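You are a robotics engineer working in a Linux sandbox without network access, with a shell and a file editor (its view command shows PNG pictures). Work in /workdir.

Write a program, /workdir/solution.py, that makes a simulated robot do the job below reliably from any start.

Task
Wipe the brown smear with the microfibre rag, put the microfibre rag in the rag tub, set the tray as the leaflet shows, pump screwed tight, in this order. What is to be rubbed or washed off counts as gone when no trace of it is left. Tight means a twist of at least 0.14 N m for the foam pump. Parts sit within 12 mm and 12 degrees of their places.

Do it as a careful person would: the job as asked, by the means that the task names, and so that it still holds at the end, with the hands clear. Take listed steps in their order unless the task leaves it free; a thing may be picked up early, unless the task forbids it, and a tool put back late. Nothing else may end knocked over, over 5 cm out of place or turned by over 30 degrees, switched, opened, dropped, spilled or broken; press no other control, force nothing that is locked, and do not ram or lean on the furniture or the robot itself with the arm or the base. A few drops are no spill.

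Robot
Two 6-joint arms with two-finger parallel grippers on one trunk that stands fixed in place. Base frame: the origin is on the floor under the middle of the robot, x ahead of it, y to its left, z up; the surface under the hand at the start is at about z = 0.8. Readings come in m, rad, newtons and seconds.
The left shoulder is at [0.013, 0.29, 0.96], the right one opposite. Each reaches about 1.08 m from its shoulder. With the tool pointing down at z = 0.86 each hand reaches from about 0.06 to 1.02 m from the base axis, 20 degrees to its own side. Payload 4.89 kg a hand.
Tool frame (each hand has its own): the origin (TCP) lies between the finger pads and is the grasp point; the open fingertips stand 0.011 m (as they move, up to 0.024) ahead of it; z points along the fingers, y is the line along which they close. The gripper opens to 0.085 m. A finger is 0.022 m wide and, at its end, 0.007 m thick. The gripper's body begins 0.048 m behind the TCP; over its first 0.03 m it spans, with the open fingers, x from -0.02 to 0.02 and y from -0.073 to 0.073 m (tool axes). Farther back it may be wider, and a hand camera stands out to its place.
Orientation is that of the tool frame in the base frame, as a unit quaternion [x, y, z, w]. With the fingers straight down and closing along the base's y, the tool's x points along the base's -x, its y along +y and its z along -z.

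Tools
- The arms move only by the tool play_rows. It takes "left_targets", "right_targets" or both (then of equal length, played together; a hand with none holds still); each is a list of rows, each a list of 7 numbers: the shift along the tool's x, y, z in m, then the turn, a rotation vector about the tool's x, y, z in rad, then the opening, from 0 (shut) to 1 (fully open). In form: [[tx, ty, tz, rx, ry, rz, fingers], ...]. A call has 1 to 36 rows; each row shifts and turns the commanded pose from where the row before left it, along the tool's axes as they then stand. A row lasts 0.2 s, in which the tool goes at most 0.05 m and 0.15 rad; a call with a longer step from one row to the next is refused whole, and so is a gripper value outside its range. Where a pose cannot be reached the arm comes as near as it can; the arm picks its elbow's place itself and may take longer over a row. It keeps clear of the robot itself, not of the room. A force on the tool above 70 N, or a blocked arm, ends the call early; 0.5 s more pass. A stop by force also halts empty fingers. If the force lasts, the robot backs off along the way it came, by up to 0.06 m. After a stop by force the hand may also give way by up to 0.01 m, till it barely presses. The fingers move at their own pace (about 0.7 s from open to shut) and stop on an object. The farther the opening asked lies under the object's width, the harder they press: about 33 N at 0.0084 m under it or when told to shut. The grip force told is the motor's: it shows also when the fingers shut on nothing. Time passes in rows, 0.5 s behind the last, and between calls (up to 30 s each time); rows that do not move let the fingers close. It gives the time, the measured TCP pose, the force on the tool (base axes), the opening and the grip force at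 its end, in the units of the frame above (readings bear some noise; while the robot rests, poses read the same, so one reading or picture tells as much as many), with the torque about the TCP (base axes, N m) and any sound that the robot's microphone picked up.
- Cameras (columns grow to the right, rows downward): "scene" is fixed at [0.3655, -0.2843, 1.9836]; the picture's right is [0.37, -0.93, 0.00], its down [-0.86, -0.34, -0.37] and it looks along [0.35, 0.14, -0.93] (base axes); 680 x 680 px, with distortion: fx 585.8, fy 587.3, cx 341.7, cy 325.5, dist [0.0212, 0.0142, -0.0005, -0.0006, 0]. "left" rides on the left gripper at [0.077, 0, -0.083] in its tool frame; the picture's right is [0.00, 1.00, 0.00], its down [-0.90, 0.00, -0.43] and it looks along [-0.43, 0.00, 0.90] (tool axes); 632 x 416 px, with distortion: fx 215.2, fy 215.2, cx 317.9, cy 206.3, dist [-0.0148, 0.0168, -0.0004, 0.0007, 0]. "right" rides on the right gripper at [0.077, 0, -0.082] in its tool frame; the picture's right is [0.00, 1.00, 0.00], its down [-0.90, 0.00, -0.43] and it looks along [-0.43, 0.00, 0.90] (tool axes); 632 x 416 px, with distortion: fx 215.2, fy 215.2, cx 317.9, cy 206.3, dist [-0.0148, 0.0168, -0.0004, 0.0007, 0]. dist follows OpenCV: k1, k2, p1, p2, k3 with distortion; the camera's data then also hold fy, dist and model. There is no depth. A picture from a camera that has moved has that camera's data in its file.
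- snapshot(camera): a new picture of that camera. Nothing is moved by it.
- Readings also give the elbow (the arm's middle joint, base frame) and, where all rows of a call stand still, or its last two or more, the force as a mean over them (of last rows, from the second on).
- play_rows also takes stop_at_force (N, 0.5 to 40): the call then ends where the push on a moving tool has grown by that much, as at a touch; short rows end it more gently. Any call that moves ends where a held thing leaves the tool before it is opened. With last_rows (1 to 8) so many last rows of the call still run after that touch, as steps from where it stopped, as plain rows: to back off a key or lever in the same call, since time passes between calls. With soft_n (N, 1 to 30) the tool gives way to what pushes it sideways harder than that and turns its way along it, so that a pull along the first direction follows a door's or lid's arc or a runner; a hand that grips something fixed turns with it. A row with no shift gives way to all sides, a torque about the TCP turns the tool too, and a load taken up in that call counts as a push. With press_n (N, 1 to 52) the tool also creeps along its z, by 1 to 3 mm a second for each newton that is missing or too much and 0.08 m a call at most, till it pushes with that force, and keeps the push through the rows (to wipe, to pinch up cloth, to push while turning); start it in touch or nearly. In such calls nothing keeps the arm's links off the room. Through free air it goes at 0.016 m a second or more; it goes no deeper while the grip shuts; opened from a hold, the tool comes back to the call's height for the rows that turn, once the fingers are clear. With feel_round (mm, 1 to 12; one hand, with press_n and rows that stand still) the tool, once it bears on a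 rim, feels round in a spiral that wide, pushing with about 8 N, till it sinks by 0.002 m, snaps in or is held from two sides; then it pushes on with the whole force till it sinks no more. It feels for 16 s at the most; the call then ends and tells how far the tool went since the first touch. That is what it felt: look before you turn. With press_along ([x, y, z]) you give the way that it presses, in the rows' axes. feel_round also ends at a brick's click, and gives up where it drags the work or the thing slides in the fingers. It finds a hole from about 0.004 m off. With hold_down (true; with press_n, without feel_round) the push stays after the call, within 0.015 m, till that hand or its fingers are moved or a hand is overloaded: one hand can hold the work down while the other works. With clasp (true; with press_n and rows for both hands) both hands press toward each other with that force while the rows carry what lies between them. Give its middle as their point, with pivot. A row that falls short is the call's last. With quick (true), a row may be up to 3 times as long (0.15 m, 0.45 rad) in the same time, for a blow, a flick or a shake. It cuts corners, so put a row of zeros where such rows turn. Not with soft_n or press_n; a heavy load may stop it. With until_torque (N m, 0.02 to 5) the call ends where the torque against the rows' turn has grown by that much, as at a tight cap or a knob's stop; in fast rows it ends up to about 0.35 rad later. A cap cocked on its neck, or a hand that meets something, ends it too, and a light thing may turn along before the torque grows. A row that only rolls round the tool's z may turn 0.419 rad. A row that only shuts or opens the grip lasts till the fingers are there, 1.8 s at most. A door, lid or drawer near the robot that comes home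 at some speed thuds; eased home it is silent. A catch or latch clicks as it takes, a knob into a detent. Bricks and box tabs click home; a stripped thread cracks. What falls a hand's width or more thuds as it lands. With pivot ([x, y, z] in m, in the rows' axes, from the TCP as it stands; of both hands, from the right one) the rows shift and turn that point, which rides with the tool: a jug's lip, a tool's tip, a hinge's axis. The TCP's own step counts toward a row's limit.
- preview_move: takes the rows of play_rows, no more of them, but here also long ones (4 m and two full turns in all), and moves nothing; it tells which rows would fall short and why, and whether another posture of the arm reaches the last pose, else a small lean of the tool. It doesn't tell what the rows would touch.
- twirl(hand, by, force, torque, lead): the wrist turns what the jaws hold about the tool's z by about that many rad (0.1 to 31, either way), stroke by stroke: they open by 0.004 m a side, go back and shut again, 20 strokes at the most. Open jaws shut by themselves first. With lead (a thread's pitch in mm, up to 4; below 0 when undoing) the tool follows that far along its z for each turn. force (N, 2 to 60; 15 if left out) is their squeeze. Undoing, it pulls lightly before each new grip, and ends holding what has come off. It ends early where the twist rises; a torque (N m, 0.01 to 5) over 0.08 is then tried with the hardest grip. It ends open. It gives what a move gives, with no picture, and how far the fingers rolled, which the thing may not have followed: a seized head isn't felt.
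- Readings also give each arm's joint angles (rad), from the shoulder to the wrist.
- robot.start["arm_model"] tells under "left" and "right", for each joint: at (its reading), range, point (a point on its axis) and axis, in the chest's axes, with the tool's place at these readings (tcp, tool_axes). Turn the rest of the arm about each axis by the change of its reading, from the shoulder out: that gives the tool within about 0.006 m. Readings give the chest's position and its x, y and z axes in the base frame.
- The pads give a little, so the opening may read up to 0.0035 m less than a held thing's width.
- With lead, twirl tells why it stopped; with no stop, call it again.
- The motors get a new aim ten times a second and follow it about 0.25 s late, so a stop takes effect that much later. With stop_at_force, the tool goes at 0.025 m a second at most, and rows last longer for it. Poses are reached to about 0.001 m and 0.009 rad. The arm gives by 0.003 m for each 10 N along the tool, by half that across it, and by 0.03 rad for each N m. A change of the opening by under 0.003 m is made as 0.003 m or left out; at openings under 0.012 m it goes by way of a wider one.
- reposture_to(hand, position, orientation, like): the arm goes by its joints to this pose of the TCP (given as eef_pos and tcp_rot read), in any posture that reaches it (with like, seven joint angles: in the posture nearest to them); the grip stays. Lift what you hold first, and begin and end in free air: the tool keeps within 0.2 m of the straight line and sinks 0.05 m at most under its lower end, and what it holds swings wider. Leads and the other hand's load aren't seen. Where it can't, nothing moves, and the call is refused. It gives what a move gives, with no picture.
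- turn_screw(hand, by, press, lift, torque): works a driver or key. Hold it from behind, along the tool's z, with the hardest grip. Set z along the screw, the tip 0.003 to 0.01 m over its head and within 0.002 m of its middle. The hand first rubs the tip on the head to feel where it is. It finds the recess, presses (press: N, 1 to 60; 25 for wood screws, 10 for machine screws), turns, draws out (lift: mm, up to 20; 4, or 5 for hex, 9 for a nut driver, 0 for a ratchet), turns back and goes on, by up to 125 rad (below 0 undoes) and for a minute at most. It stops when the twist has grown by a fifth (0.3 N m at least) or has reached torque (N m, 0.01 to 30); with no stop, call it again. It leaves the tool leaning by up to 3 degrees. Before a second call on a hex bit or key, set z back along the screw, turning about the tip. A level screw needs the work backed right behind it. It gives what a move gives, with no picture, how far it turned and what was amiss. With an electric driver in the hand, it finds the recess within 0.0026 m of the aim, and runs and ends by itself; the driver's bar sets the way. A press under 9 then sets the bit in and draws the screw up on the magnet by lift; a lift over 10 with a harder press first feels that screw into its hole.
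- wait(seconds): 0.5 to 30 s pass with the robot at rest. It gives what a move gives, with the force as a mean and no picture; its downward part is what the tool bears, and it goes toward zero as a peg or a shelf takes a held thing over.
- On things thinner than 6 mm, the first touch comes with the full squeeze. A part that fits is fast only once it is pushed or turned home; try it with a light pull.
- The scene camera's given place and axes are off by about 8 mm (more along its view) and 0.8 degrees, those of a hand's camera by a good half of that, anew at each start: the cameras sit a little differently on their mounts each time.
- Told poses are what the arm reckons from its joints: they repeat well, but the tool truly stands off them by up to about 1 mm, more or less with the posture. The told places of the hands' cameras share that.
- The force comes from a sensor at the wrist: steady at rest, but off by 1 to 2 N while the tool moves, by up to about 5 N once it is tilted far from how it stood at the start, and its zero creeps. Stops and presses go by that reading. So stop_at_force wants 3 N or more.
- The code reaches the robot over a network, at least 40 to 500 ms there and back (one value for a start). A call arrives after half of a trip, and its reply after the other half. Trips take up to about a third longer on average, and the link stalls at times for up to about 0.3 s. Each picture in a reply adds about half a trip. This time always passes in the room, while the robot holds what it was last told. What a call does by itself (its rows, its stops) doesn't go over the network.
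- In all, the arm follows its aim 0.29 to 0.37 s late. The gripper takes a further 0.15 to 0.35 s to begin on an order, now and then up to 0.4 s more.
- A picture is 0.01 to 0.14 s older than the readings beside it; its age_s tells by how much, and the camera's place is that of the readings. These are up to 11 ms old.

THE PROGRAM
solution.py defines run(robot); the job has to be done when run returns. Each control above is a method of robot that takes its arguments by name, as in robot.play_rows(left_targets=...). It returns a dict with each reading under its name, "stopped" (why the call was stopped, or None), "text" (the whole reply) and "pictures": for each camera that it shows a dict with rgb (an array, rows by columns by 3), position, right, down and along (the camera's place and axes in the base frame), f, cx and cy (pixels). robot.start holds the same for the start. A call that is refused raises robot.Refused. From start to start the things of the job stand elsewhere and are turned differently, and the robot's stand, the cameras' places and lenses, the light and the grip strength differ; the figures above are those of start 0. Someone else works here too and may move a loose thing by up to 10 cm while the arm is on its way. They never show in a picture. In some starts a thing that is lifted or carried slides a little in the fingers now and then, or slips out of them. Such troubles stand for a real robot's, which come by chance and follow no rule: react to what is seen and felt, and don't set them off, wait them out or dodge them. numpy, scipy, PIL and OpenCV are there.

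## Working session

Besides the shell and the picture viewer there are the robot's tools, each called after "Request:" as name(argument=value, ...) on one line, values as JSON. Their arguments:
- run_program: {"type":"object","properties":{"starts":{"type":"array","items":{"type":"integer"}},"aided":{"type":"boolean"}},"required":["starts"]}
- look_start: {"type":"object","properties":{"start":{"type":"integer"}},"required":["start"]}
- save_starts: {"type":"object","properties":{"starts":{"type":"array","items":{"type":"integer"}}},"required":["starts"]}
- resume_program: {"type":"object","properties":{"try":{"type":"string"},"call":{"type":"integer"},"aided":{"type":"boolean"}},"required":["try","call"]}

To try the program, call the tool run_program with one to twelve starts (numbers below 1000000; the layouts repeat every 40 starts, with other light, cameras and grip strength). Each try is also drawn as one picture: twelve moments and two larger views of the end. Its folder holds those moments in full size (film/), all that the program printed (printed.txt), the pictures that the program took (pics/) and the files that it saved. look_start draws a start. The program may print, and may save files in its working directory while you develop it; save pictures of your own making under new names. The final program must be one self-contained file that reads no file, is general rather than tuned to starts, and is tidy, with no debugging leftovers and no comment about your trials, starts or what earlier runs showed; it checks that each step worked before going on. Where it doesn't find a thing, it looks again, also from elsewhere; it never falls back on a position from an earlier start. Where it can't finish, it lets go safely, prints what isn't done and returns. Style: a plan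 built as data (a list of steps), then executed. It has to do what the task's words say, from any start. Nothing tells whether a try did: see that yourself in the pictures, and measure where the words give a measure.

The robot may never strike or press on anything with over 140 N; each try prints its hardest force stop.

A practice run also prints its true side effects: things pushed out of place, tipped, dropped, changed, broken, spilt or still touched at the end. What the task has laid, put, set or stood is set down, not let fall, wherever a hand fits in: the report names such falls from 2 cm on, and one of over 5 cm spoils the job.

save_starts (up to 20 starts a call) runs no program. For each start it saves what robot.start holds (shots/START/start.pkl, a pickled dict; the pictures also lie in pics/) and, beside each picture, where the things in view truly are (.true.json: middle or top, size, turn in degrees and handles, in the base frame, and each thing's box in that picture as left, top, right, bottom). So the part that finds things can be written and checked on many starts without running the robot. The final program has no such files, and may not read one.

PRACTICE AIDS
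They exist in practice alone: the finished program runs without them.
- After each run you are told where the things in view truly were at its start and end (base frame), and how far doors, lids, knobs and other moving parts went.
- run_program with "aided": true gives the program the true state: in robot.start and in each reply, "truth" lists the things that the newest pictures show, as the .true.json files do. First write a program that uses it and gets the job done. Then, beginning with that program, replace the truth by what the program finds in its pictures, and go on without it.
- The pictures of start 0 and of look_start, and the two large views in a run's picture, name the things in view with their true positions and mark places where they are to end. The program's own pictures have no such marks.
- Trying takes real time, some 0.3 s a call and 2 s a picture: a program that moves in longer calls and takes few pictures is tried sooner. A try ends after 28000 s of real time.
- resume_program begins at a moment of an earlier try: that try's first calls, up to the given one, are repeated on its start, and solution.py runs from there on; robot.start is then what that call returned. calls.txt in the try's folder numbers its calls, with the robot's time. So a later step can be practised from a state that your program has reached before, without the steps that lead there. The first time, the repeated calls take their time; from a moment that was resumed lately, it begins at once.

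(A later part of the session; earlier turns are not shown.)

```bash
cd /workdir && cat src/h_skills.py
```

```text
# ------------------------------------------------------------------ skills

HANGING_RAG = np.array([(0, 0, .04, .045)] + [(x, y, .075, .03) for x in (-.04, .04) for y in (-.025, .025)])
SWEEP = [np.array([x, y, COUNTER]) for x, y in (
    (.6, -.3), (.9, -.3), (.9, -.6), (.6, -.65), (.4, -.35), (.6, .1), (.9, .1), (.85, .35), (.5, .3))]
TOUCH, COSTLY, RELAY_COST = 4.0, 3.5, 1.5
DITHERS = 0.002 * np.array([(0, 0), (1, 0), (-1, 0), (0, 1), (0, -1), (1, 1), (-1, -1), (1, -1), (-1, 1)])


def near(first, second, distance, angle):
    step = inverse(first) @ second
    return norm(step[:3, 3]) < distance and norm(turn_of(step)) < angle


class Worker:
    """Looking, taking, carrying and setting down, each checked as it is done.

    One hand works at a time: `hand` holds the thing `held` in the pose `grip`, or the rag.
    """

    def __init__(self, robot, kinds):
        self.arms, self.scene = Arms(robot), Scene(kinds)
        self.planner = Planner(self.scene, self.arms)
        self.hand = self.held = self.grip = self.origin = None
        self.has_rag = False

    def carried(self, hand):
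        return [self.held, *self.held.riders] if self.held and hand == self.hand else []

    def after_move(self, stopped):
        """Keep track of what is held. Passes on why the move was stopped."""
        thing, slipped = self.held, "left the tool" in (stopped or "")
        if thing:
            thing.move_to(self.arms.tool(self.hand) @ self.grip)
            if slipped or not self.arms.grips(self.hand):
                thing.move_to(thing.model.grounded(thing.pose, COUNTER))
                thing.lost, self.held = True, None
                raise Setback(f"{thing} has slipped out of the fingers")
        if self.has_rag and (slipped or self.arms.width(self.hand) < 0.0012):
            self.has_rag = False
            raise Setback("the rag has slipped out of the fingers")
        return stopped

    def go(self, hand, *targets, **options):
        return self.after_move(self.arms.go(hand, *targets, **options))

    def travel(self, hand, end):
        """Take a hand, with what it holds, through free air to a pose."""
        carried = self.carried(hand)
        shells = [apply(inverse(self.arms.tool(hand)) @ thing.pose, thing.model.shell) for thing in carried]
        load = np.vstack([HANGING_RAG if self.has_rag and hand == self.hand else NO_LOAD]
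                         + [np.c_[shell, np.zeros(len(shell))] for shell in shells])
        if near(self.arms.tool(hand), end, 0.002, 0.02):
            return
        stopped = self.after_move(self.arms.follow(hand, self.planner.route(hand, end, load, carried)))
        if stopped or not near(self.arms.tool(hand), end, 0.015, 0.06):
            raise Setback(f"the {hand} hand did not get where it should ({stopped})")

    def make_way_for(self, hand):
        self.travel(other(hand), PARKED[other(hand)])

    def look(self, hand):
        view = self.arms.view(hand)
        self.scene.review(view, but=self.carried(self.hand))
        return view

    def inspect(self, target, sides=ANY_SIDE, pitch=0.15, distance=0.3, but=()):
        """Bring a free hand's camera to look at a point."""
        busy = self.held or self.has_rag
        hand, tool = self.planner.viewpoint([other(self.hand)] if busy else HANDS, target, sides, pitch, distance, but)
        if not busy:
            self.make_way_for(hand)
        self.travel(hand, tool)
        return self.look(hand)

    def find(self, thing):
        """Look for a thing from three sides where it was, or else all over the counter. Gives the last views."""
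        for spot in [None] * (thing.pose is not None) + SWEEP:
            thing.lost = True
            if spot is None or self.scene.locate(thing, [self.inspect(spot, pitch=0.3)], tumbled=True):
                views = [self.inspect(thing.middle, side, 0.5, 0.22, [thing]) for side in np.radians([180, 300, 60])]
                if self.scene.locate(thing, views, tumbled=True):
                    return views
        raise Setback(f"{thing} is nowhere to be seen")

    def read_label(self, thing):
        """Look at a labelled thing from the side till it is clear which way it faces."""
        for k in range(3):
            if not thing.model.label or not thing.upright or thing.lost or front_of(thing.votes)[1] < 0.06:
                return
            edges = heading(-thing.pose[:3, 0]) + np.array([-1, 1]) * (np.radians(thing.model.label[3]) + 0.5 * k)
            self.scene.track(thing, self.inspect(thing.middle, edges, 0.8, 0.2, [thing]))

    def approach(self, thing, transfer):
        """Stand off from a grasp and look. Says whether the thing is as the grasp was planned for."""
        hand, tool = transfer.hand, thing.pose @ transfer.grasp
        self.make_way_for(hand)
        self.arms.opening[hand] = self.planner.opening(hand, tool, transfer.width)
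        self.travel(hand, tool @ shift(z=-STAND_OFF))
        return self.scene.track(thing, self.look(hand)) and near(tool, thing.pose @ transfer.grasp, 0.008, 0.1)

    def close_on(self, hand, thing, tool, width, squeeze):
        """Advance from the stand-off and grip a thing, or back off again if it is not there."""
        self.arms.go(hand, tool @ shift(z=-STAND_OFF), tool @ shift(z=-0.065), pace=0.02)
        trouble = self.arms.go(hand, tool, pace=0.005, stop_at_force=TOUCH)
        opening = self.arms.opening[hand]
        if not trouble:
            self.arms.set_fingers(hand, width - squeeze)
            if self.arms.grips(hand) and abs(self.arms.width(hand) - width) < 0.005:
                return
            trouble = f"the fingers stand {self.arms.width(hand):.4f} m apart"
        self.withdraw(hand, opening)
        raise Setback(f"{thing} was not gripped: {trouble}")

    def withdraw(self, hand, opening):
        self.arms.set_fingers(hand, opening)
        self.arms.go(hand, self.arms.tool(hand) @ shift(z=-STAND_OFF), pace=0.025)

    def take(self, thing, transfer):
        hand = transfer.hand
        self.close_on(hand, thing, thing.pose @ transfer.grasp, transfer.width, GRASPS[thing.kind].squeeze)
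        self.hand, self.held, self.grip = hand, thing, inverse(transfer.grasp)
        self.origin = thing.pose
        for support in self.scene.known():
            support.riders = [rider for rider in support.riders if rider is not thing]
        self.go(hand, shift(z=LIFT) @ self.arms.tool(hand), pace=0.015)
        self.check_grip(self.look(hand))
        drawn = self.planner.way_out(hand, thing) @ self.arms.tool(hand)
        if not near(drawn, self.arms.tool(hand), 0.002, 0.02):
            self.go(hand, drawn, pace=0.01)

    def check_grip(self, *views):
        """Measure how the held thing sits in the fingers."""
        self.scene.track_in_hand(self.held, views)
        self.grip = inverse(views[0].tool) @ self.held.pose

    def side_views(self):
        """A view of the held thing by the other hand's camera, from beyond the fingers, if one can be had."""
        tool, views = self.arms.tool(self.hand), []
        sides = heading(np.multiply.outer([-1, 1], tool[:3, 1]) + tool[:3, 2])
        with suppress(NoWay):
            views.append(self.inspect(self.held.middle, sides, 1.0, 0.2, [self.held]))
        self.make_way_for(self.hand)
        return views

    def hover(self, goal):
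        """Bring the held thing over a goal as both are seen from there. Gives the pose it is to sink to."""
        hand, thing = self.hand, self.held
        for _ in range(4):
            place = self.planner.placement(hand, thing, goal)
            self.travel(hand, shift(z=goal.rise) @ goal.poses[place] @ inverse(self.grip))
            views = [self.look(hand)]
            if goal.support and thing.kind == "pump":
                views += self.side_views()
            self.check_grip(*views)
            if goal.support and not all([self.scene.track(goal.support, view, 0.5) for view in views]):
                raise Setback(f"{goal.support} is not where it was")
            if near(shift(z=goal.rise) @ goal.poses[place], thing.pose, 0.01, 0.1):
                return goal.poses[place]
        raise Setback(f"{thing} does not stay still in the fingers")

    def lower(self, goal, where):
        """Lower the held thing till it bears, trying round its place if it catches. Says whether it is down."""
        hand, thing, tool = self.hand, self.held, where @ inverse(self.grip)
        hooked = thing.kind == "cover" and goal.support
        slack = 0.03 if not goal.support else 0.012 if not goal.sink else 0.0085 if thing.kind == "pump" else 0.006
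        if hooked:
            first, *rest = self.planner.hooking(hand, thing, goal.support, where)
            self.go(hand, first, pace=0.012)
            self.go(hand, *rest, pace=0.002, stop_at_force=2 * TOUCH)
            self.go(hand, shift(z=0.004) @ tool, pace=0.002, stop_at_force=TOUCH)
        else:
            self.go(hand, shift(z=goal.rise - 0.005) @ tool, shift(z=goal.sink + 0.008) @ tool, pace=0.012)
        for k, dither in enumerate(DITHERS if goal.sink and not hooked else DITHERS[:1]):
            height = thing.pose[2, 3] - where[2, 3] + 0.005
            if k:
                self.go(hand, shift(z=0.005) @ self.arms.tool(hand), shift(*dither, height) @ tool, pace=0.005)
            pace = 0.002 + max(height - 0.025, 0) / 40
            if not self.go(hand, shift(*dither, -0.014) @ tool, pace=pace, stop_at_force=TOUCH) and goal.support:
                print(f"nothing bears {thing} at its place")
                break
            if thing.pose[2, 3] - where[2, 3] < slack:
                return True
            print(f"{thing} has caught {thing.pose[2, 3] - where[2, 3]:.3f} m above its place")
        self.go(hand, shift(z=goal.rise) @ tool, pace=0.015)
        return False

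    def put(self, goal):
        """Set the held thing down at a goal, let go and see how it stands. On the counter the pump may roll away."""
        hand, thing = self.hand, self.held
        for _ in range(3):
            where = self.hover(goal)
            if self.lower(goal, where):
                break
        else:
            if goal.support:
                goal.support.lost = True
            raise Setback(f"{thing} will not go down into its place")
        thing.move_to(where)
        self.held, thing.lost = None, thing.kind == "pump" and not goal.support
        if goal.support:
            goal.support.riders.append(thing)
        self.withdraw(hand, self.planner.opening(hand, self.arms.tool(hand), self.arms.width(hand)))
        self.scene.track(thing, self.look(hand))

    def bring(self, thing, goal):
        """Bring a thing to a goal, by way of a resting place where one grasp cannot do it."""
        for _ in range(8):
            for needed in (goal.support, thing):
                if needed and needed.lost:
                    self.find(needed)
            if goal.support and not goal.support.upright:
                raise Setback(f"{goal.support} has fallen over")
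            self.read_label(thing)
            if goal.met_by(thing):
                return
            transfer = self.planner.transfer(thing, thing.pose, goal)
            if transfer.cost > COSTLY:
                relay = self.planner.relay(thing, goal)
                transfer = relay if relay.cost + RELAY_COST < transfer.cost else transfer
            mover, transfer = (thing, transfer) if np.isfinite(transfer.cost) else self.obstacle_to(thing)
            if self.approach(mover, transfer):
                self.take(mover, transfer)
                self.put(transfer.goal)
        raise Setback(f"{thing} does not end up in its place")

    def obstacle_to(self, thing):
        """The nearest loose neighbour of a thing that cannot be gripped, and a transfer that puts it aside."""
        seated = [rider for support in self.scene.known() for rider in support.riders]
        loose = self.scene.known([thing, *seated])
        for neighbour in sorted(loose, key=lambda rival: norm(rival.middle - thing.middle)):
            if neighbour.kind in GRASPS and norm(neighbour.middle - thing.middle) < 0.12:
                transfer = self.planner.transfer(neighbour, neighbour.pose, self.aside(neighbour, 2))
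                if np.isfinite(transfer.cost):
                    return neighbour, transfer
        raise Setback(f"there is no way to grip {thing}")

    def aside(self, thing, count):
        """A goal on the free counter near a thing. One that is held may also lie as it was found."""
        rests = [*thing.rests, self.origin] if self.held and lean(self.origin) > 1.2 else thing.rests
        turns = 24 if self.held else 8
        return Goal(np.concatenate([self.planner.resting_poses(thing.model, np.array(rests), spot, turns)
                                    for spot in self.planner.free_spots(thing, thing.middle, count)]))

    def drag(self, thing, way):
        """Draw the tray or the tub over the counter, with the fingers inside its leading wall."""
        start, ahead = thing.middle, way / norm(way)
        points = thing.pose[:3, 3] + 0.034 * UP + np.arange(0, 0.2, 0.001)[:, None] * ahead
        gaps = thing.model.solids[0].distance(apply(inverse(thing.pose), points - 0.02 * UP))
        first, last = points[np.argmax(gaps < 0.028)], points[np.argmax(gaps < 0.011)] + way
        options = [(*self.planner.stance(hand, [first], 0.03, heading(way) + ENDS), hand) for hand in HANDS]
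        cost, turn, hand = min(options, key=lambda option: option[0])
        if np.isinf(cost):
            raise Setback(f"there is no way to reach into {thing}")
        self.make_way_for(hand)
        self.arms.opening[hand] = 0.03
        self.travel(hand, pose(first + 0.06 * UP) @ turn)
        if self.scene.track(thing, self.look(hand)) and norm(thing.middle - start) < 0.008:
            if not self.go(hand, pose(first) @ turn, pace=0.005, stop_at_force=TOUCH):
                self.go(hand, pose(last) @ turn, pace=0.005, stop_at_force=15)
                thing.move_to(shift(*(way + self.arms.tool(hand)[:3, 3] - last)[:2]) @ thing.pose)
            self.go(hand, pose(0.1 * UP - 0.01 * ahead) @ self.arms.tool(hand), pace=0.02)
            self.scene.track(thing, self.look(hand))
        return thing.middle - start
```

```bash
cd /workdir && cat src/i_job.py
```

```text
# ------------------------------------------------------------------ the job

KINDS = {"tray": "tray", "leaflet": "leaflet", "tub": "tub", "stand": "stand", "bottle": "bottle",
         "block": "block", "dish": "dish", "soap": "soap", "pump": "pump",
         "orange miniature": "orange", "blue miniature": "blue", "pink miniature": "pink",
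         "right glass": "glass", "left glass": "glass", "right cover": "cover", "left cover": "cover"}

# Each part's place: on what, where on it, and how deep within it.
SEATS = {
    "bottle": ("tray", shift(*BOTTLE_MARK, TRAY_FLOOR), 0.0),
    "pump": ("bottle", shift(z=0.021), 0.104),
    "dish": ("tray", shift(z=TRAY_FLOOR), 0.0),
    "soap": ("dish", shift(z=DISH_FLOOR), 0.012),
    "right glass": ("tray", shift(GLASS_MARK[0], -GLASS_MARK[1], TRAY_FLOOR), 0.0),
    "left glass": ("tray", shift(*GLASS_MARK, TRAY_FLOOR), 0.0),
    "right cover": ("right glass", shift(z=0.071), 0.014),
    "left cover": ("left glass", shift(z=0.071), 0.014),
    "block": ("tray", shift(*BLOCK_MARK, TRAY_FLOOR), 0.0),
    "orange miniature": ("block", shift(0, HOLE_PITCH, HOLE_FLOOR), 0.019),
    "blue miniature": ("block", shift(0, 0, HOLE_FLOOR), 0.019),
    "pink miniature": ("block", shift(0, -HOLE_PITCH, HOLE_FLOOR), 0.019),
}
LOOSE_PARTS = [name for name in SEATS if name != "pump"]

# Views of the whole counter (hand, x, y, yaw, pitch), and of the tray (hand, yaw, pitch).
OVERVIEW = [("left", .45, .25, 0, .07), ("right", .48, -.45, 0, .07), ("right", .89, -.58, 0, .45),
            ("right", .85, -.25, -.17, .42), ("left", .87, .28, .09, .45), ("left", .83, .05, .17, .42)]
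TRAY_VIEWS = [("left", 1.22, .15), ("left", -1.4, .32), ("right", -1.22, .15), ("right", 1.4, .32)]

RAG_PAINTS, RAG_OPENING, RAG_ROOM = ("rag", "purple", "leaf"), 0.06, 0.025
PINCH_HEIGHT, RAG_CARRIED = COUNTER + 0.03, COUNTER + 0.17
LANE, WIPING_PUSH = 0.025, 8.0
SCREWING_PUSH, TIGHT, ROLL_RANGE = 10.0, 0.25, 2.8
THREAD_PITCH, THREAD_TURN = 0.004, 3 * np.pi


def raised(points, height):
    points = np.asarray(points)
    return np.concatenate([points, np.full(points.shape[:-1] + (1,), height)], -1)


class Job(Worker):
    """The steps of the job. Each can be tried again after a setback, and ends only when seen to be done."""

    def __init__(self, robot):
        super().__init__(robot, KINDS)
        self.rag, self.screwed = None, 0.0
        self.dragged = {"tray": np.zeros(3), "tub": np.zeros(3)}

    def survey(self):
        """Calibrate the cameras on the tray, and find the counter's edges, the things, the smear and the rag."""
        scene, tray, views = self.scene, self.scene["tray"], []

        def gaze(hand, tool):
            if len(views) > 1:
                self.make_way_for(hand)
            self.travel(hand, tool)
            views.append(self.arms.view(hand))

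        for hand, x, y, yaw, pitch in OVERVIEW:
            self.arms.opening[hand] = FULL_OPENING
            gaze(hand, gazing((x, y, COUNTER), yaw, pitch, 0.43))
        scene.measure_counter(views)
        scene.locate(tray, views)
        if tray.pose is None:
            raise Setback("the tray is not to be seen")
        scene.locate(scene["leaflet"], views)
        for hand, yaw, pitch in TRAY_VIEWS:
            leans = np.linspace(0, 0.6, 7)
            tools = pose(tray.middle) @ spin("y", -leans) @ gazing((0, 0, 0), yaw, pitch, 0.32)
            gaze(hand, tools[np.argmin(2 * leans + strain(hand, tools))])
        close = views[len(OVERVIEW):]
        tray.move_to(calibrate(views, marks_aligned(close, tray.pose)))
        scene.measure_counter(views[:len(OVERVIEW)])
        for thing in list(scene.things.values())[1:]:
            scene.locate(thing, views)
        scene.locate_smear(views)
        self.rag = scene.patch_of(close, RAG_PAINTS, COUNTER + 0.012, but=[tray])
        if not len(scene.smear) or not len(self.rag):
            raise Setback("the smear or the rag is not to be seen")
        views.clear()
        for thing in scene.things.values():
            if thing.lost:
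                self.find(thing)

    def gap_to_smear(self, thing, poses):
        """How near a thing in these poses comes to the smear, seen from above."""
        points = apply(inverse(poses), raised(self.scene.smear[::3], COUNTER + 0.01))
        gaps = np.min([part.distance(points.reshape(-1, 3)) for part in thing.model.solids], axis=0)
        return gaps.reshape(points.shape[:-1]).min(-1)

    def in_the_way(self, things, room):
        return [thing for thing in things if thing.pose is not None and self.gap_to_smear(thing, thing.pose) < room]

    def clear_smear(self):
        """Move aside what stands on the smear, or so near that the rag would sweep it along."""
        scene = self.scene
        parts = [scene[name] for name in SEATS]
        for _ in range(12):
            if loose := self.in_the_way(parts, RAG_SWEEP):
                thing = max(loose, key=lambda thing: thing.model.height)
                self.bring(thing, self.aside(thing, 2))
                continue
            scene.locate_smear([self.inspect(raised(scene.smear.mean(0), COUNTER))])
            if covering := self.in_the_way([scene[name] for name in self.dragged], 0.012):
                self.dragged[covering[0].name] += self.drag(covering[0], self.way_off_smear(covering[0]))
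            elif not self.in_the_way(parts, RAG_SWEEP):
                return
        raise Setback("the smear cannot be got clear")

    def way_off_smear(self, thing):
        """The short pull that takes the tray or the tub farthest from the smear without meeting anything."""
        ways = 0.04 * SPOKES[::5 if thing.name == "tray" else 45] @ thing.pose[:3, :3].T
        moved = pose(ways) @ thing.pose
        shells = apply(moved, thing.model.corners)
        free = self.scene.gaps(shells, 0.0, [thing])[:, 1:].min(-1) > 0.005
        return ways[np.argmax(free + self.gap_to_smear(thing, moved))]

    def see_rag(self, view):
        self.rag = self.scene.patch_of([view], RAG_PAINTS, COUNTER + 0.015, but=[self.scene["tray"], self.scene["tub"]])
        return len(self.rag) > 300

    def find_rag(self):
        last_seen = [raised(self.rag.mean(0), COUNTER)] if len(self.rag) else []
        for spot in last_seen + [self.scene["tray"].middle] + SWEEP[::-1]:
            if self.see_rag(self.inspect(spot, distance=0.38)):
                return
        raise Setback("the rag is nowhere to be seen")

    def plan_pinch(self):
        """The hand, and the tool's pose, for pinching the rag across its middle and taking it to the tub."""
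        middle = self.rag.mean(0)
        along = heading(np.linalg.svd(self.rag - middle, full_matrices=False)[2][0])
        inner = self.rag[np.argsort(norm(self.rag - middle))[[0, 20, 50, 90, 140, 200]]]
        options = []
        for hand in HANDS:
            onward = self.planner.stance(hand, [raised(self.scene["tub"].middle[:2], PINCH_HEIGHT + 0.02)], 0.03)[0]
            for point in raised(inner, PINCH_HEIGHT):
                cost, turn = self.planner.stance(hand, [point], RAG_OPENING, along + ENDS)
                options.append((cost + onward + 20 * norm(point[:2] - middle), hand, pose(point) @ turn))
        cost, hand, tool = min(options, key=lambda option: option[0])
        if np.isinf(cost):
            raise Setback("the rag is out of reach")
        return hand, tool

    def take_rag(self):
        """Pinch the rag up from wherever it lies."""
        for _ in range(5):
            if self.has_rag:
                return
            if len(self.rag) <= 300:
                self.find_rag()
            hand, tool = self.plan_pinch()
            middle = self.rag.mean(0)
            self.make_way_for(hand)
            self.arms.opening[hand] = RAG_OPENING
            self.travel(hand, shift(z=0.15) @ tool)
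            if not self.see_rag(self.look(hand)) or norm(self.rag.mean(0) - middle) > 0.02:
                continue
            self.go(hand, shift(z=0.025) @ tool, pace=0.025)
            self.go(hand, shift(z=-0.025) @ tool, pace=0.004, stop_at_force=TOUCH)
            self.arms.set_fingers(hand, 0.0, rows=9, press_n=5, press_along=(-tool[2, :3]).tolist())
            self.hand, self.has_rag, self.rag = hand, True, self.rag[:1]
            self.go(hand, shift(z=RAG_CARRIED - PINCH_HEIGHT) @ tool, pace=0.025)
        raise Setback("the rag could not be taken")

    def lanes(self, stain):
        """The ends of strokes that cover a stain and keep clear of the things round it."""
        grid = GRID.reshape(-1, 2)
        grid = grid[norm(grid - stain.mean(0)) < 0.2]
        grid = grid[cdist(grid, stain[::3]).min(1) < 0.02]
        grid = grid[self.scene.gaps(raised(grid, COUNTER + 0.015)[:, None], 0.0)[:, 1:].min(-1) > RAG_ROOM]
        low, high = stain[:, 0].min(), stain[:, 0].max()
        count = int((high - low) / LANE) + 1
        lanes = [grid[np.abs(grid[:, 0] - low - (k + 0.5) / count * (high - low)) < GRID_STEP] for k in range(count)]
        return [lane[[lane[:, 1].argmin(), lane[:, 1].argmax()]] for lane in lanes if len(lane)]

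    def rub(self, stain):
        """Press the rag on the counter and go to and fro over a stain, lane by lane and back again."""
        hand, lanes = self.hand, self.lanes(stain)
        if not lanes:
            raise Setback("the rag cannot be brought to what is left of the smear")
        points = np.vstack([stain.mean(0), *(lane[[0, 1, 0]] for lane in lanes + lanes[::-1]), stain.mean(0)])
        cost, turn = self.planner.stance(hand, raised(np.concatenate(lanes), PINCH_HEIGHT), 0.01)
        if np.isinf(cost):
            raise Setback("the smear is out of reach")
        start = pose(raised(points[0], PINCH_HEIGHT)) @ turn
        self.make_way_for(hand)
        self.travel(hand, shift(z=RAG_CARRIED - PINCH_HEIGHT) @ start)
        self.go(hand, shift(z=0.025) @ start, pace=0.025)
        self.go(hand, shift(z=-0.02) @ start, pace=0.004, stop_at_force=TOUCH)
        strokes = pose(raised(points[1:], self.arms.tool(hand)[2, 3])) @ turn
        stopped = self.go(hand, *strokes, pace=0.02, press_n=WIPING_PUSH, press_along=(-turn[2, :3]).tolist())
        self.go(hand, shift(z=RAG_CARRIED - PINCH_HEIGHT) @ self.arms.tool(hand), pace=0.025)
        if stopped:
            raise Setback(f"the wiping was cut short: {stopped}")

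    def hold_over(self, thing):
        """Bring the rag over the middle of the tub or the tray, along its length. Gives the pose for letting go."""
        point = raised(thing.middle[:2], PINCH_HEIGHT + 0.02)
        yaws = heading(thing.pose[:3, 0]) + np.add.outer(ENDS, [-0.3, 0, 0.3]).ravel()
        cost, turn = self.planner.stance(self.hand, [point], 0.05, yaws)
        if np.isinf(cost):
            raise NoWay(f"{thing} is out of reach")
        self.make_way_for(self.hand)
        self.travel(self.hand, pose(raised(point[:2], RAG_CARRIED + 0.01)) @ turn)
        return pose(point) @ turn

    def traces_left(self):
        """Hold the rag aside, on its own hand's side if that will do, and look for traces with the other hand."""
        scene = self.scene
        for thing in sorted((scene["tub"], scene["tray"]), key=lambda thing: -SIDE[self.hand] * thing.middle[1]):
            with suppress(NoWay):
                self.hold_over(thing)
                return scene.traces(self.inspect(raised(scene.smear.mean(0), COUNTER), pitch=0.3))
        raise Setback("the smear's place cannot be seen")

    def wipe_smear(self):
        """Rub till no trace is to be seen."""
        stain = self.scene.smear
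        for _ in range(2):
            self.take_rag()
            self.rub(stain)
            stain = self.traces_left()
            if not len(stain):
                self.scene.smear = stain
                return
        raise Setback("traces of the smear are left")

    def stow_rag(self):
        """Lower the rag into the tub and see that it lies within the rim."""
        tub = self.scene["tub"]
        for _ in range(4):
            self.take_rag()
            tool, aimed = self.hold_over(tub), tub.middle
            if not self.scene.track(tub, self.look(self.hand)):
                self.find(tub)
            if norm(tub.middle - aimed) > 0.01:
                continue
            self.go(self.hand, shift(z=0.03) @ tool, pace=0.015)
            self.go(self.hand, tool, pace=0.005, stop_at_force=TOUCH)
            self.has_rag = False
            self.arms.set_fingers(self.hand, 0.05)
            self.go(self.hand, shift(z=0.12) @ tool, pace=0.015)
            view = self.inspect(tub.middle, pitch=0.0)
            if self.scene.track(tub, view) and self.see_rag(view):
                offsets = np.abs(apply(inverse(tub.pose), raised(self.rag, COUNTER)))[:, :2]
                if np.mean((offsets < tub.model.corners.max(0)[:2]).all(1)) > 0.9:
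                    return
        raise Setback("the rag does not lie in the tub")

    def put_back(self, name):
        """Draw the tray or the tub back if it had to make way for the wiping."""
        for _ in range(3):
            if norm(self.dragged[name]) < 0.02:
                return
            self.dragged[name] += self.drag(self.scene[name], -self.dragged[name])
        raise Setback(f"the {name} is not back in its place")

    def goal_of(self, name):
        support, place, sink = SEATS[name]
        places = place @ spin("z", ANY_SIDE) if name == "pump" else self.scene[name].model.alike(place)
        return Goal(places, self.scene[support], sink)

    def seat(self, name, goal=None):
        """Bring a part to its place, after what it rests on."""
        thing, goal = self.scene[name], goal or self.goal_of(name)
        if goal.support.name in SEATS and name != "pump":
            self.seat(goal.support.name)
        self.bring(thing, goal)
        if thing.model.symmetry == 2 and (inverse(goal.poses[0]) @ thing.pose)[0, 0] < 0:
            thing.pose = thing.pose @ spin("z", np.pi)

    def stand_bottle(self):
        """Stand the bottle on its mark or, if the hands could not screw the pump on there, at the tray's front."""
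        tray, places = self.scene["tray"], shift([BOTTLE_MARK[0], -0.094], 0, TRAY_FLOOR)
        on_mark, at_front = (self.planner.steadying(tray.pose @ place)[0] for place in places)
        self.seat("bottle", Goal(places[1:] if on_mark > at_front + 2.5 else places[:1], tray))

    def insert_pump(self):
        """Take a close look at how the pump lies, and at its stand if that is near, and put it in the bottle."""
        pump, stand = self.scene["pump"], self.scene["stand"]
        self.stand_bottle()
        self.screwed, views = 0.0, self.find(pump)
        if norm(stand.middle - pump.middle) < 0.13:
            self.scene.locate(stand, views, within=0.11)
        self.seat("pump")

    def screw_pump(self):
        """One hand steadies the bottle; the other turns the collar, stroke by stroke, till it is tight."""
        bottle, pump = self.scene["bottle"], self.scene["pump"]
        if bottle.lost:
            self.find(bottle)
        if not self.goal_of("pump").met_by(pump) or not bottle.upright:
            self.insert_pump()
        cost, hand, tool = self.planner.steadying(bottle.pose)
        if np.isinf(cost):
            raise Setback("the two hands cannot get at the bottle")
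        driver, aimed = other(hand), bottle.pose
        self.travel(driver, PARKED[driver])
        self.arms.opening[hand] = opening = self.planner.opening(hand, tool, 0.054)
        self.travel(hand, tool @ shift(z=-STAND_OFF))
        if not self.scene.track(bottle, self.look(hand)) or norm((bottle.pose - aimed)[:3, 3]) > 0.008:
            raise Setback("the bottle is not where it was")
        self.close_on(hand, bottle, pose((bottle.pose - aimed)[:3, 3]) @ tool, 0.054, STEADYING.squeeze)
        try:
            self.tighten(driver)
        finally:
            self.withdraw(hand, opening)
            self.travel(hand, PARKED[hand])

    def collar_grip(self, hand, sense):
        """The grip on the collar, clear of the nozzle, that leaves most room to turn; and that room."""
        bottle, pump = self.scene["bottle"], self.scene["pump"]
        foot = raised((bottle.pose + 2 * pump.pose)[:2, 3] / 3, pump.pose[2, 3])
        tools = pose(foot) @ spin("z", heading(pump.pose[:3, 0]) + ENDS) @ COLLAR_GRIP
        rooms = ROLL_RANGE - sense * Posture(hand, tools).roll
        best = np.argmax(rooms * (rooms < 2 * ROLL_RANGE))
        return tools[best], rooms[best]

    def stroke(self, hand, angle, screwing):
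        """Grip the collar, turn it by up to an angle and let go. Gives the turn made and the twist at its end.

        When `screwing`, the hand follows the thread and stops at a good twist. Else it holds the pump clear of it.
        """
        arms, pump = self.arms, self.scene["pump"]
        tool, room = self.collar_grip(hand, np.sign(angle))
        self.travel(hand, tool @ shift(z=-STAND_OFF))
        self.close_on(hand, pump, tool, COLLAR_WIDTH, GRASPS["pump"].squeeze)
        start, idle = arms.tool(hand), arms.torque(hand)[2]
        angle = np.clip(angle, -room, room)
        angles = np.r_[0, 0, 0, np.linspace(0, angle, int(abs(angle) / ROW_TURN) + 2)]
        if screwing:
            stopped = arms.follow(hand, spin("z", angles) @ shift(z=angles * THREAD_PITCH / (2 * np.pi)),
                                  press_n=SCREWING_PUSH, until_torque=TIGHT)
            for _ in range(12 * bool(stopped)):
                arms.follow(hand, spin("z", np.array([0, 0.02, 0.02, 0.02])))
                if arms.torque(hand)[2] - idle > TIGHT:
                    break
        else:
            lifts = np.r_[0, np.full(len(angles) - 2, -0.007), 0]
            arms.follow(hand, shift(z=lifts) @ spin("z", np.r_[angles[1:], angle]))
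        twist = arms.torque(hand)[2] - idle
        turned = Posture(hand, arms.tool(hand)).roll - Posture(hand, start).roll
        pump.move_to(arms.tool(hand) @ inverse(start) @ pump.pose)
        self.withdraw(hand, COLLAR_OPENING)
        return turned, twist

    def aim_nozzle(self, hand):
        """Turn the loose pump so that the thread will leave its nozzle at the front."""
        bottle, pump = self.scene["bottle"], self.scene["pump"]
        for _ in range(4):
            self.travel(hand, self.collar_grip(hand, 1)[0] @ shift(z=-STAND_OFF))
            pump.votes = 0.1 * pump.votes
            if not self.scene.track(pump, self.look(hand)):
                raise Setback("the pump is not in the bottle")
            amiss = wrap(heading(pump.pose[:3, 0]) - heading(bottle.pose[:3, 0]) - THREAD_TURN)
            if self.screwed or abs(amiss) < 0.045:
                return
            self.stroke(hand, amiss, screwing=False)

    def tighten(self, hand):
        """Screw the pump home. If it binds early, undo it and begin again."""
        self.arms.opening[hand] = COLLAR_OPENING
        self.aim_nozzle(hand)
        for _ in range(10):
            turned, twist = self.stroke(hand, THREAD_TURN, screwing=True)
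            self.screwed += turned
            if twist > TIGHT and self.screwed > THREAD_TURN - 1.0:
                print(f"the pump is tight after {self.screwed:.1f} rad, under a twist of {twist:.2f} N m")
                return
            if twist > TIGHT:
                while self.screwed > 0.1:
                    self.screwed += min(self.stroke(hand, -self.screwed, screwing=True)[0], -0.1)
                self.screwed = 0.0
                raise Setback("the pump has bound before it was home")
        raise Setback("the pump does not get tight")

    def check_tray(self):
        """Look at the finished tray from two sides, and mend what is amiss."""
        for side in (np.pi - 0.9, np.pi + 0.9):
            view = self.inspect(self.scene["tray"].middle, side, 0.45, 0.33)
            for name in ("tray", *SEATS):
                if self.scene.agreement(self.scene[name], view)[1] > 0.4:
                    self.scene.track(self.scene[name], view)
        for name in LOOSE_PARTS:
            self.seat(name)

    def let_go(self):
        """Set down whatever is held, on the free counter or else where it was taken from."""
        if self.held:
            try:
                self.put(self.aside(self.held, 4))
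            except Setback:
                if self.held:
                    self.put(Goal(self.origin[None]))

    def park(self):
        self.let_go()
        if self.has_rag:
            self.stow_rag()
        for hand in sorted(HANDS, key=lambda hand: self.arms.tool(hand)[2, 3]):
            self.travel(hand, PARKED[hand])


Step = namedtuple("Step", "purpose action arguments", defaults=[()])
PLAN = [
    Step("find the things", Job.survey),
    Step("clear the smear", Job.clear_smear),
    Step("wipe the smear", Job.wipe_smear),
    Step("put the rag in the tub", Job.stow_rag),
    Step("leave the tub in its place", Job.put_back, ("tub",)),
    Step("leave the tray in its place", Job.put_back, ("tray",)),
    Step("stand the bottle on the tray", Job.stand_bottle),
    Step("put the pump in the bottle", Job.insert_pump),
    Step("screw the pump tight", Job.screw_pump),
    *(Step(f"put the {name} in its place", Job.seat, (name,)) for name in LOOSE_PARTS),
    Step("check the tray", Job.check_tray),
    Step("clear the hands", Job.park),
]
TRIES = 4


def carry_out(job, step):
    """Try a step till it is done. Says whether it is."""
    for _ in range(TRIES):
        try:
            job.let_go()
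            step.action(job, *step.arguments)
            print(f"done: {step.purpose}")
            return True
        except (Setback, job.arms.robot.Refused, ValueError, LookupError, cv2.error) as setback:
            print(f"setback ({step.purpose}): {setback}")
    return False


def run(robot):
    job, undone = Job(robot), []
    for step in PLAN:
        if (PLAN[0] in undone and step is not PLAN[-1]) or not carry_out(job, step):
            undone.append(step)
    for step in undone:
        print(f"NOT DONE: {step.purpose}")
```

```bash
cd /workdir && cat src/b_models.py; cat lg.py
```

```text
# ------------------------------------------------------------------ models

class Part:
    """A convex solid: a rectangle of half sides `core`, grown by the radii of a profile (z, r).

    The role is "solid", "bulk" (solid, but without a clear outline), "patch" (printed on a
    face) or "line" (a thin printed outline). A solid with a `wall` is hollow along its z.
    """

    def __init__(self, paints, profile, core=(0.0, 0.0), at=None, role="solid", wall=0.0):
        self.paints, self.role, self.wall = tuple(paints.split()), role, wall
        self.flat = role in ("patch", "line")
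        at = np.eye(4) if at is None else at
        heights, radii = np.array(profile, float).T
        self.core, self.radius = np.array(core, float), radii.max()
        self.middle = at @ shift(z=(heights.min() + heights.max()) / 2)
        self.half_height = np.ptp(heights) / 2
        count = 4 * int(1 + 45 * np.sqrt(self.radius))
        angle = (np.arange(count) + 0.5) * 2 * np.pi / count
        ring = np.stack([np.cos(angle), np.sin(angle)], -1) / (1 - (np.pi / count) ** 2 / 3)
        self.corners = apply(at, np.vstack(
            [np.c_[np.sign(ring) * self.core + r * ring, np.full(count, z)] for z, r in profile]))
        self.hull = ConvexHull(self.corners)
        self.planes = np.unique(self.hull.equations.round(6), axis=0)

    def holds(self, points):
        return np.max(points @ self.planes[:, :3].T + self.planes[:, 3], axis=1) < 2e-5

    def distance(self, points):
        """How far the points lie outside the part, taken at its greatest radius throughout."""
        local = np.abs((points - self.middle[:3, 3]) @ self.middle[:3, :3])
        x, y = (local[:, :2] - self.core).T
        side = np.hypot(x.clip(0), y.clip(0)) + np.maximum(x, y).clip(max=0) - self.radius
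        if self.wall:
            side = np.maximum(side, -side - self.wall)
        end = local[:, 2] - self.half_height
        return np.hypot(side.clip(0), end.clip(0)) + np.maximum(side, end).clip(max=0)

    def screens(self, eye, points, depth, margin=3e-4):
        """Whether the sight lines to the points, drawn out `depth` times, pass through the part."""
        height = self.planes[:, :3] @ eye + self.planes[:, 3] - margin
        rate = (points - eye) @ self.planes[:, :3].T
        cut = -height / np.where(np.abs(rate) < 1e-9, 1e-9, rate)
        return np.where(rate < 0, cut, 0.0).max(1) < np.where(rate >= 0, cut, np.inf).min(1).clip(max=depth)

    def samples(self, count):
        """Points spread over the surface, and their normals."""
        triangles, normals = self.corners[self.hull.simplices], self.hull.equations[:, :3]
        order = np.argsort(normals[:, 2].round(1) * 100 + heading(normals))
        areas = np.cumsum(norm(np.cross(triangles[:, 1] - triangles[:, 0], triangles[:, 2] - triangles[:, 0]))[order])
        chosen = order[np.searchsorted(areas, (np.arange(count) + 0.5) / count * areas[-1])]
        return np.einsum("nk,nkj->nj", RANDOM.dirichlet(np.ones(3), count), triangles[chosen]), normals[chosen]


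def box(paints, low, high, at=None, role="solid"):
    low, high = np.array(low), np.array(high)
    at = (np.eye(4) if at is None else at) @ shift(*(low + high)[:2] / 2)
    return Part(paints, [(low[2], 4e-4), (high[2], 4e-4)], (high - low)[:2] / 2 - 4e-4, at, role)


def patch(paints, z, radius, x=0.0, y=0.0, core=(0.0, 0.0), role="patch"):
    return Part(paints, [(z - 1e-4, radius), (z + 1e-4, radius)], core, shift(x, y), role)


class Model:
    """A kind of thing, with its origin under its middle and its z up.

    `key` is the paint that gives it away, `symmetry` the number of turns about z in which it
    looks the same (0 for a round thing), and `rests` the ways it can lie other than upright.
    Its front is its -x side; a `label` (radius, lower edge, upper edge, degrees to either side) is wrapped round that.
    """

    def __init__(self, key, parts, symmetry=0, rests=(), label=None, count=220):
        self.key, self.parts, self.symmetry, self.label = key, parts, symmetry, label
        self.solids = [part for part in parts if not part.flat]
        self.corners = np.vstack([part.corners for part in self.solids])
        self.corners = self.corners[ConvexHull(self.corners).vertices]
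        self.centre = (self.corners.min(0) + self.corners.max(0)) / 2
        self.reach = norm(self.corners - self.centre).max()
        self.height = self.corners[:, 2].max()
        self.rests = np.array([self.grounded(rest, 0.0) for rest in (np.eye(4), *rests)])
        painted = [part for part in parts if part.role != "line"]
        self.coats = sorted({part.paints for part in painted})
        shares = np.array([part.hull.area for part in painted]) ** 0.6
        samples = []
        for k, part in enumerate(painted):
            points, normals = part.samples(int(count * shares[k] / shares.sum()) + 2)
            keep = normals @ part.middle[:3, 2] > (0.5 if part.flat else -2)
            for other in painted[k + 1:] if part.flat else painted:
                keep &= ~other.holds(points) | (other is part)
            if label and "label" not in part.paints:
                keep &= (points[:, 2] < label[1]) | (points[:, 2] > label[2])
            samples.append((points[keep], normals[keep], np.full(keep.sum(), self.coats.index(part.paints))))
        self.points, self.normals, self.coat_of = (np.concatenate(column) for column in zip(*samples))
        self.halo_normals = directions(160)
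        heights = self.halo_normals @ self.corners.T
        extremes = self.corners[heights.argmax(1)]
        blend = np.exp((heights - heights.max(1, keepdims=True)) / (0.25 * self.reach))
        rims = blend @ self.corners / blend.sum(1, keepdims=True)
        self.halo = rims + (heights.max(1) + 0.006 - np.sum(rims * self.halo_normals, 1))[:, None] * self.halo_normals
        self.shell = np.vstack([np.unique(extremes[::2], axis=0), self.points[::len(self.points) // 40 + 1]])

    def lowest(self, poses):
        return (poses[..., 2, :3] @ self.corners.T).min(-1) + poses[..., 2, 3]

    def grounded(self, poses, level):
        """The poses raised or lowered till the thing touches the height `level`."""
        return shift(z=level - self.lowest(poses)) @ poses

    def middle(self, poses):
        return poses[..., :3, :3] @ self.centre + poses[..., :3, 3]

    def alike(self, where):
        """The poses in which the thing would look as it does in this one."""
        return where @ spin("z", np.linspace(0, 2 * np.pi, self.symmetry or 24, endpoint=False))

    def error(self, where, goal):
        """The distance and the angle by which a pose misses a goal, leaving symmetry aside."""
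        turns = turn_of(inverse(self.alike(goal)) @ where)
        angle = norm(turns).min() if self.symmetry else lean(inverse(goal) @ where)
        return norm(self.middle(where) - self.middle(goal)), angle


LYING = spin("y", np.pi / 2)
HOLE_PITCH, HOLE_FLOOR, TRAY_FLOOR, DISH_FLOOR = 0.04, 0.005, 0.004, 0.004
NOZZLE_SPAN, NOZZLE_HEIGHT = np.radians(9), 0.158
BOTTLE_MARK, GLASS_MARK, BLOCK_MARK = (.0848, 0.0), (.0176, .089), (-.0794, 0.0)
SMEAR_OUTLINE = np.array([(.025, .084), (.045, .045), (.048, -.005), (.028, -.06), (-.015, -.087),
                          (-.043, -.08), (-.052, -.045), (-.04, .01), (-.012, .058)])


def miniature(paint, label_span):
    return Model(paint, [Part(paint, [(0, .0125), (.002, .0134), (.06, .0134), (.065, .0105)]),
                         Part("white card", [(.066, .01), (.082, .01)])],
                 symmetry=1, rests=[LYING], label=(.0135, .025, .057, label_span), count=200)


MODELS = {
    "tray": Model("brown", [
        Part("brown hole", [(0, .145), (.022, .1536)], wall=.015),
        Part("brown hole", [(0, .14), (TRAY_FLOOR, .14)], role="bulk"),
        patch("gold", TRAY_FLOOR, .0302, *BOTTLE_MARK, role="line"),
        patch("gold", TRAY_FLOOR, .0302, *GLASS_MARK, role="line"),
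        patch("gold", TRAY_FLOOR, .0302, GLASS_MARK[0], -GLASS_MARK[1], role="line"),
        patch("gold", TRAY_FLOOR, .004, core=(.0268, .0385), role="line"),
        patch("gold", TRAY_FLOOR, .004, *BLOCK_MARK, core=(.0202, .0612), role="line")], symmetry=1, count=400),
    "tub": Model("blue", [
        Part("blue", [(0, .008), (.044, .015)], (.099, .059), wall=.007),
        Part("blue", [(0, .008), (.004, .008)], (.099, .059), role="bulk")], symmetry=2, count=400),
    "leaflet": Model("white", [
        box("white", (0, -.211, 0), (.003, .211, .309), spin("y", 0.515)),
        box("white card steel counter", (.006, -.211, 0), (.19, .211, .002), role="bulk"),
        box("white card steel counter", (0, -.211, 0), (.002, .211, .268), shift(.188) @ spin("y", -0.13), "bulk")],
        symmetry=1, count=900),
    "stand": Model("steel", [box("steel white card murk", low, high) for low, high in (
        ((-.0245, -.0275, .099), (.0245, .0275, .102)), ((-.0245, -.0275, 0), (.0245, -.0245, .102)),
        ((-.0245, .0245, 0), (.0245, .0275, .102)), ((-.0295, -.0295, 0), (.0295, .0295, .003)))], symmetry=2),
    "bottle": Model("green", [
        Part("green label", [(0, .0247), (.003, .027), (.087, .027), (.0964, .0246), (.1056, .015)]),
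        Part("green", [(.1056, .0141), (.1245, .0141)], wall=.003)],
        symmetry=1, rests=[LYING], label=(.027, .016, .078, 109.5)),
    "pump": Model("mint", [
        Part("tube glass", [(0, .0022), (.07, .0022)]),
        Part("white card", [(.069, .004), (.078, .009), (.093, .009)]),
        Part("white card", [(.093, .0183), (.1145, .0183), (.119, .012)]),
        Part("white card", [(.119, .0063), (.137, .0063)]),
        Part("mint", [(.137, .0103), (.151, .0115)]),
        Part("mint", [(.151, .0115), (.157, .0157), (.162, .0145), (.165, .009)]),
        Part("mint", [(-.0345, .004), (-.01, .005)], at=shift(z=NOZZLE_HEIGHT) @ LYING)],
        symmetry=1, rests=[spin("y", np.radians(-78)), spin("x", np.radians(93)), spin("x", np.radians(-93))]),
    "dish": Model("teal", [
        Part("teal", [(0, .006), (.014, .009), (.016, .008)], (.0185, .03), wall=.004),
        Part("teal", [(0, .005), (DISH_FLOOR, .005)], (.0185, .03), role="bulk")], symmetry=2, count=300),
    "soap": Model("yellow", [
        Part("yellow", [(0, .0015), (.0013, .0045), (.0045, .0058), (.017, .0058), (.0205, .0045), (.0218, .0015)],
             (.013, .024))], symmetry=2, rests=[LYING], count=140),
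    "glass": Model("glass", [Part("glass murk tube", [(0, .0223), (.085, .0258)], wall=.003)], rests=[spin("y", 1.53)]),
    "cover": Model("leaf", [
        Part("card white", [(0, .029), (.016, .029)], role="bulk"),
        patch("card white", .016, .029), patch("leaf", .0162, .0079),
        patch("leaf", .0162, .0177, role="line")]),
    "block": Model("wood", [box("wood", (-.021, -.0625, 0), (.021, .0625, .024))]
                   + [patch("hole wood brown black", .024, .0142, y=k * HOLE_PITCH) for k in (-1, 0, 1)],
                   symmetry=2, rests=[LYING], count=300),
    "orange": miniature("orange", 115.5), "blue": miniature("blue", 113.5), "pink": miniature("pink", 111.5),
}
OPEN_PADS = Model("black", [
    Part("black steel murk", profile, core, shift(z=z) @ spin("x", side * np.pi / 2), role)
    for side in (-1, 1) for profile, core, z, role in (
        ([(.0426, .005), (.0496, .005)], (.006, .015), -.0094, "solid"),
        ([(.047, .001), (.06, .001)], (.012, .02), -.012, "bulk"),
        ([(.04, .001), (.06, .001)], (.014, .01), -.033, "bulk"))], count=8)
"""log tools: R=Run('015_start0'); R.view(n); R.scene(state); R.report(); R.show([...])"""
import dev,pickle,sys,glob,os,cv2,numpy as np,types
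from util import grid,save
C=dev.core()
def rgb(v): return np.clip(v.colour**.7*170,0,255).astype(np.uint8)
class Run:
    def __init__(s,name):
        s.name=name; s.d=pickle.load(open(f'/workdir/runs/{name}/log.pkl','rb')); s.log={l['n']:l for l in s.d['log']}; s.ev=s.d['ev']; s.cams={}
    def reply(s,n):
        o={}
        for k in sorted(s.log):
            if k<=n: o.update(s.log[k]['reply'])
        return o
    def pic(s,n):
        l=s.log[n]; h=l['kw']['camera']; ns=[k for k in sorted(s.log) if s.log[k]['name']=='snapshot']
        if n<min(e['n'] for e in s.ev): return Run(s.d['resume'][0]).pic(n)
        f=sorted(glob.glob(f'/workdir/runs/{s.name}/pics/*.png'),key=lambda f:int(os.path.basename(f).split('_')[0]))[ns.index(n)-len(ns)]; assert h in f
        return h,dict(l['cam'][h],rgb=cv2.imread(f)[...,::-1].copy())
    def view(s,n):
        h,p=s.pic(n); r=types.SimpleNamespace(start=s.reply(n),snapshot=lambda camera:dict(pictures={camera:p})); A=C.Arms(r)
        c=A.cameras[h]=s.cams.get(h) or C.Camera(p,A.tool(h)); s.cams[h]=c; vars(c).update(s.d['end']['cams'][h]); v=A.view(h); v.n=n; v.hand=h; return v
    def scene(s,st):
        sc=C.Scene(C.KINDS)
        for k,d in st['things'].items():
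            t=sc[k]; t.pose,t.lost,t.votes,t.riders=d['pose'],d['lost'],d['votes'],[sc[r] for r in d['riders']]
        sc.low,sc.high,sc.smear=st['low'],st['high'],st['smear']; return sc
    def state(s,n):
        """beliefs after all that followed call n"""
        e=[e for e in s.ev if e['n']>n]; return e[0]['state'] if e else s.d['end']
    def at(s,n): return [e for e in s.ev if e['n']==n and e['what']=='view'][0]['state']
    def truth(s,n,kind,near):
        ts=[dev.true_pose(C,t) for t in s.reply(n).get('truth') or [] if dev.KIND.get(t['name'])==kind]
        m=C.MODELS[kind]; return min(ts,key=lambda T:C.norm(m.middle(T)-m.middle(near))) if ts else None
    def err(s,n,name,W):
        k=C.KINDS[name]; m=C.MODELS[k]; T=s.truth(n,k,W)
        if T is None: return '?'
        d=(m.middle(W)-m.middle(T))*1000; return f"{d[0]:.1f},{d[1]:.1f},{d[2]:.1f} {np.degrees(m.error(W,T)[1]):.0f}d"+(f" lean{np.degrees(C.lean(W)):.0f}/{np.degrees(C.lean(T)):.0f}" if max(C.lean(W),C.lean(T))>.02 else '')
    def report(s,a=24,b=9999,only=None):
        for e in s.ev:
            if a<=e['n']<=b and e['what']!='view' and (not only or any(o in e['thing'] for o in only)):
                W0=e['state']['things'][e['thing']]['pose']; W=e['after']
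                print(e['n'],e['what'][-4:],e['thing'][:9],'|',s.err(e['n'],e['thing'],W0) if W0 is not None else '','->',s.err(e['n'],e['thing'],W) if W is not None else None,'' if e['out'] or e['what']=='track_in_hand' else 'LOST')
    def draw(s,n,cls=False,before=False,k=1,names=None,crop=(0,340,66,566)):
        v=s.view(n); sc=s.scene(s.at(n) if before else s.state(n)); im=cv2.resize(dev.classmap(v) if cls else rgb(v),None,fx=k,fy=k,interpolation=cv2.INTER_CUBIC)
        for t in sc.known():
            if names is not None and t.name not in names or ((t.middle-v.eye)@v.pose[:3,2]<.03): continue
            for part,pts,_ in C.outline(v,t.model,t.pose):
                for a in (v.project(C.apply(t.pose,pts))+.5)*k-.5:
                    if 0<=a[0]<im.shape[1] and 0<=a[1]<im.shape[0]: im[int(a[1]+.5)-(k>1):int(a[1]+.5)+1,int(a[0]+.5)-(k>1):int(a[0]+.5)+1]=(255,0,255) if t.lost else (255,0,0)
        im=np.ascontiguousarray(im[int(crop[0]*k):int(crop[1]*k),int(crop[2]*k):int(crop[3]*k)]); cv2.putText(im,f'{s.name[9:]}:{n}',(4,16),0,.55,(255,255,0),2); return im
    def calls(s,a,b):
        for n in range(a,b+1):
            if n not in s.log: continue
            l=s.log[n]; r=l['reply']; kw=l['kw']; h=kw.get('camera') or ('left' if 'left_targets' in kw else 'right')
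            if l['name']=='snapshot': print(n,'snap',h); continue
            print(n,h[0],len(kw[h+'_targets']),'op%.4f'%(kw[h+'_targets'][-1][6]*.085),*[k[:7] for k in kw if 'targets' not in k],r[h+'_eef_pos'],'w',r[h+'_width'],'g',r[h+'_grasp_force'],'F',r[h+'_contact_force'],(r['stopped'] or '')[:70])
    def fits(s,e,k=1.5,crop=(120,400,170,460)):
        """picture of a track event with its result"""
        n=max(m for m in s.log if m<=e['n'] and s.log[m]['name']=='snapshot'); v=s.view(n); im=cv2.resize(rgb(v),None,fx=k,fy=k,interpolation=cv2.INTER_CUBIC)
        for W,c in ((e['state']['things'][e['thing']]['pose'],(0,0,255)),(e['after'],(255,0,0))):
            if W is None: continue
            for part,pts,_ in C.outline(v,C.MODELS[C.KINDS[e['thing']]],W):
                for a in (v.project(C.apply(W,pts))+.5)*k-.5:
                    if 0<=a[0]<im.shape[1] and 0<=a[1]<im.shape[0]: im[int(a[1]+.5)-1:int(a[1]+.5)+1,int(a[0]+.5)-1:int(a[0]+.5)+1]=c
        im=np.ascontiguousarray(im[int(crop[0]*k):int(crop[1]*k),int(crop[2]*k):int(crop[3]*k)]); cv2.putText(im,f'{s.name[9:]}:{n}',(4,16),0,.55,(255,255,0),2); return im
```

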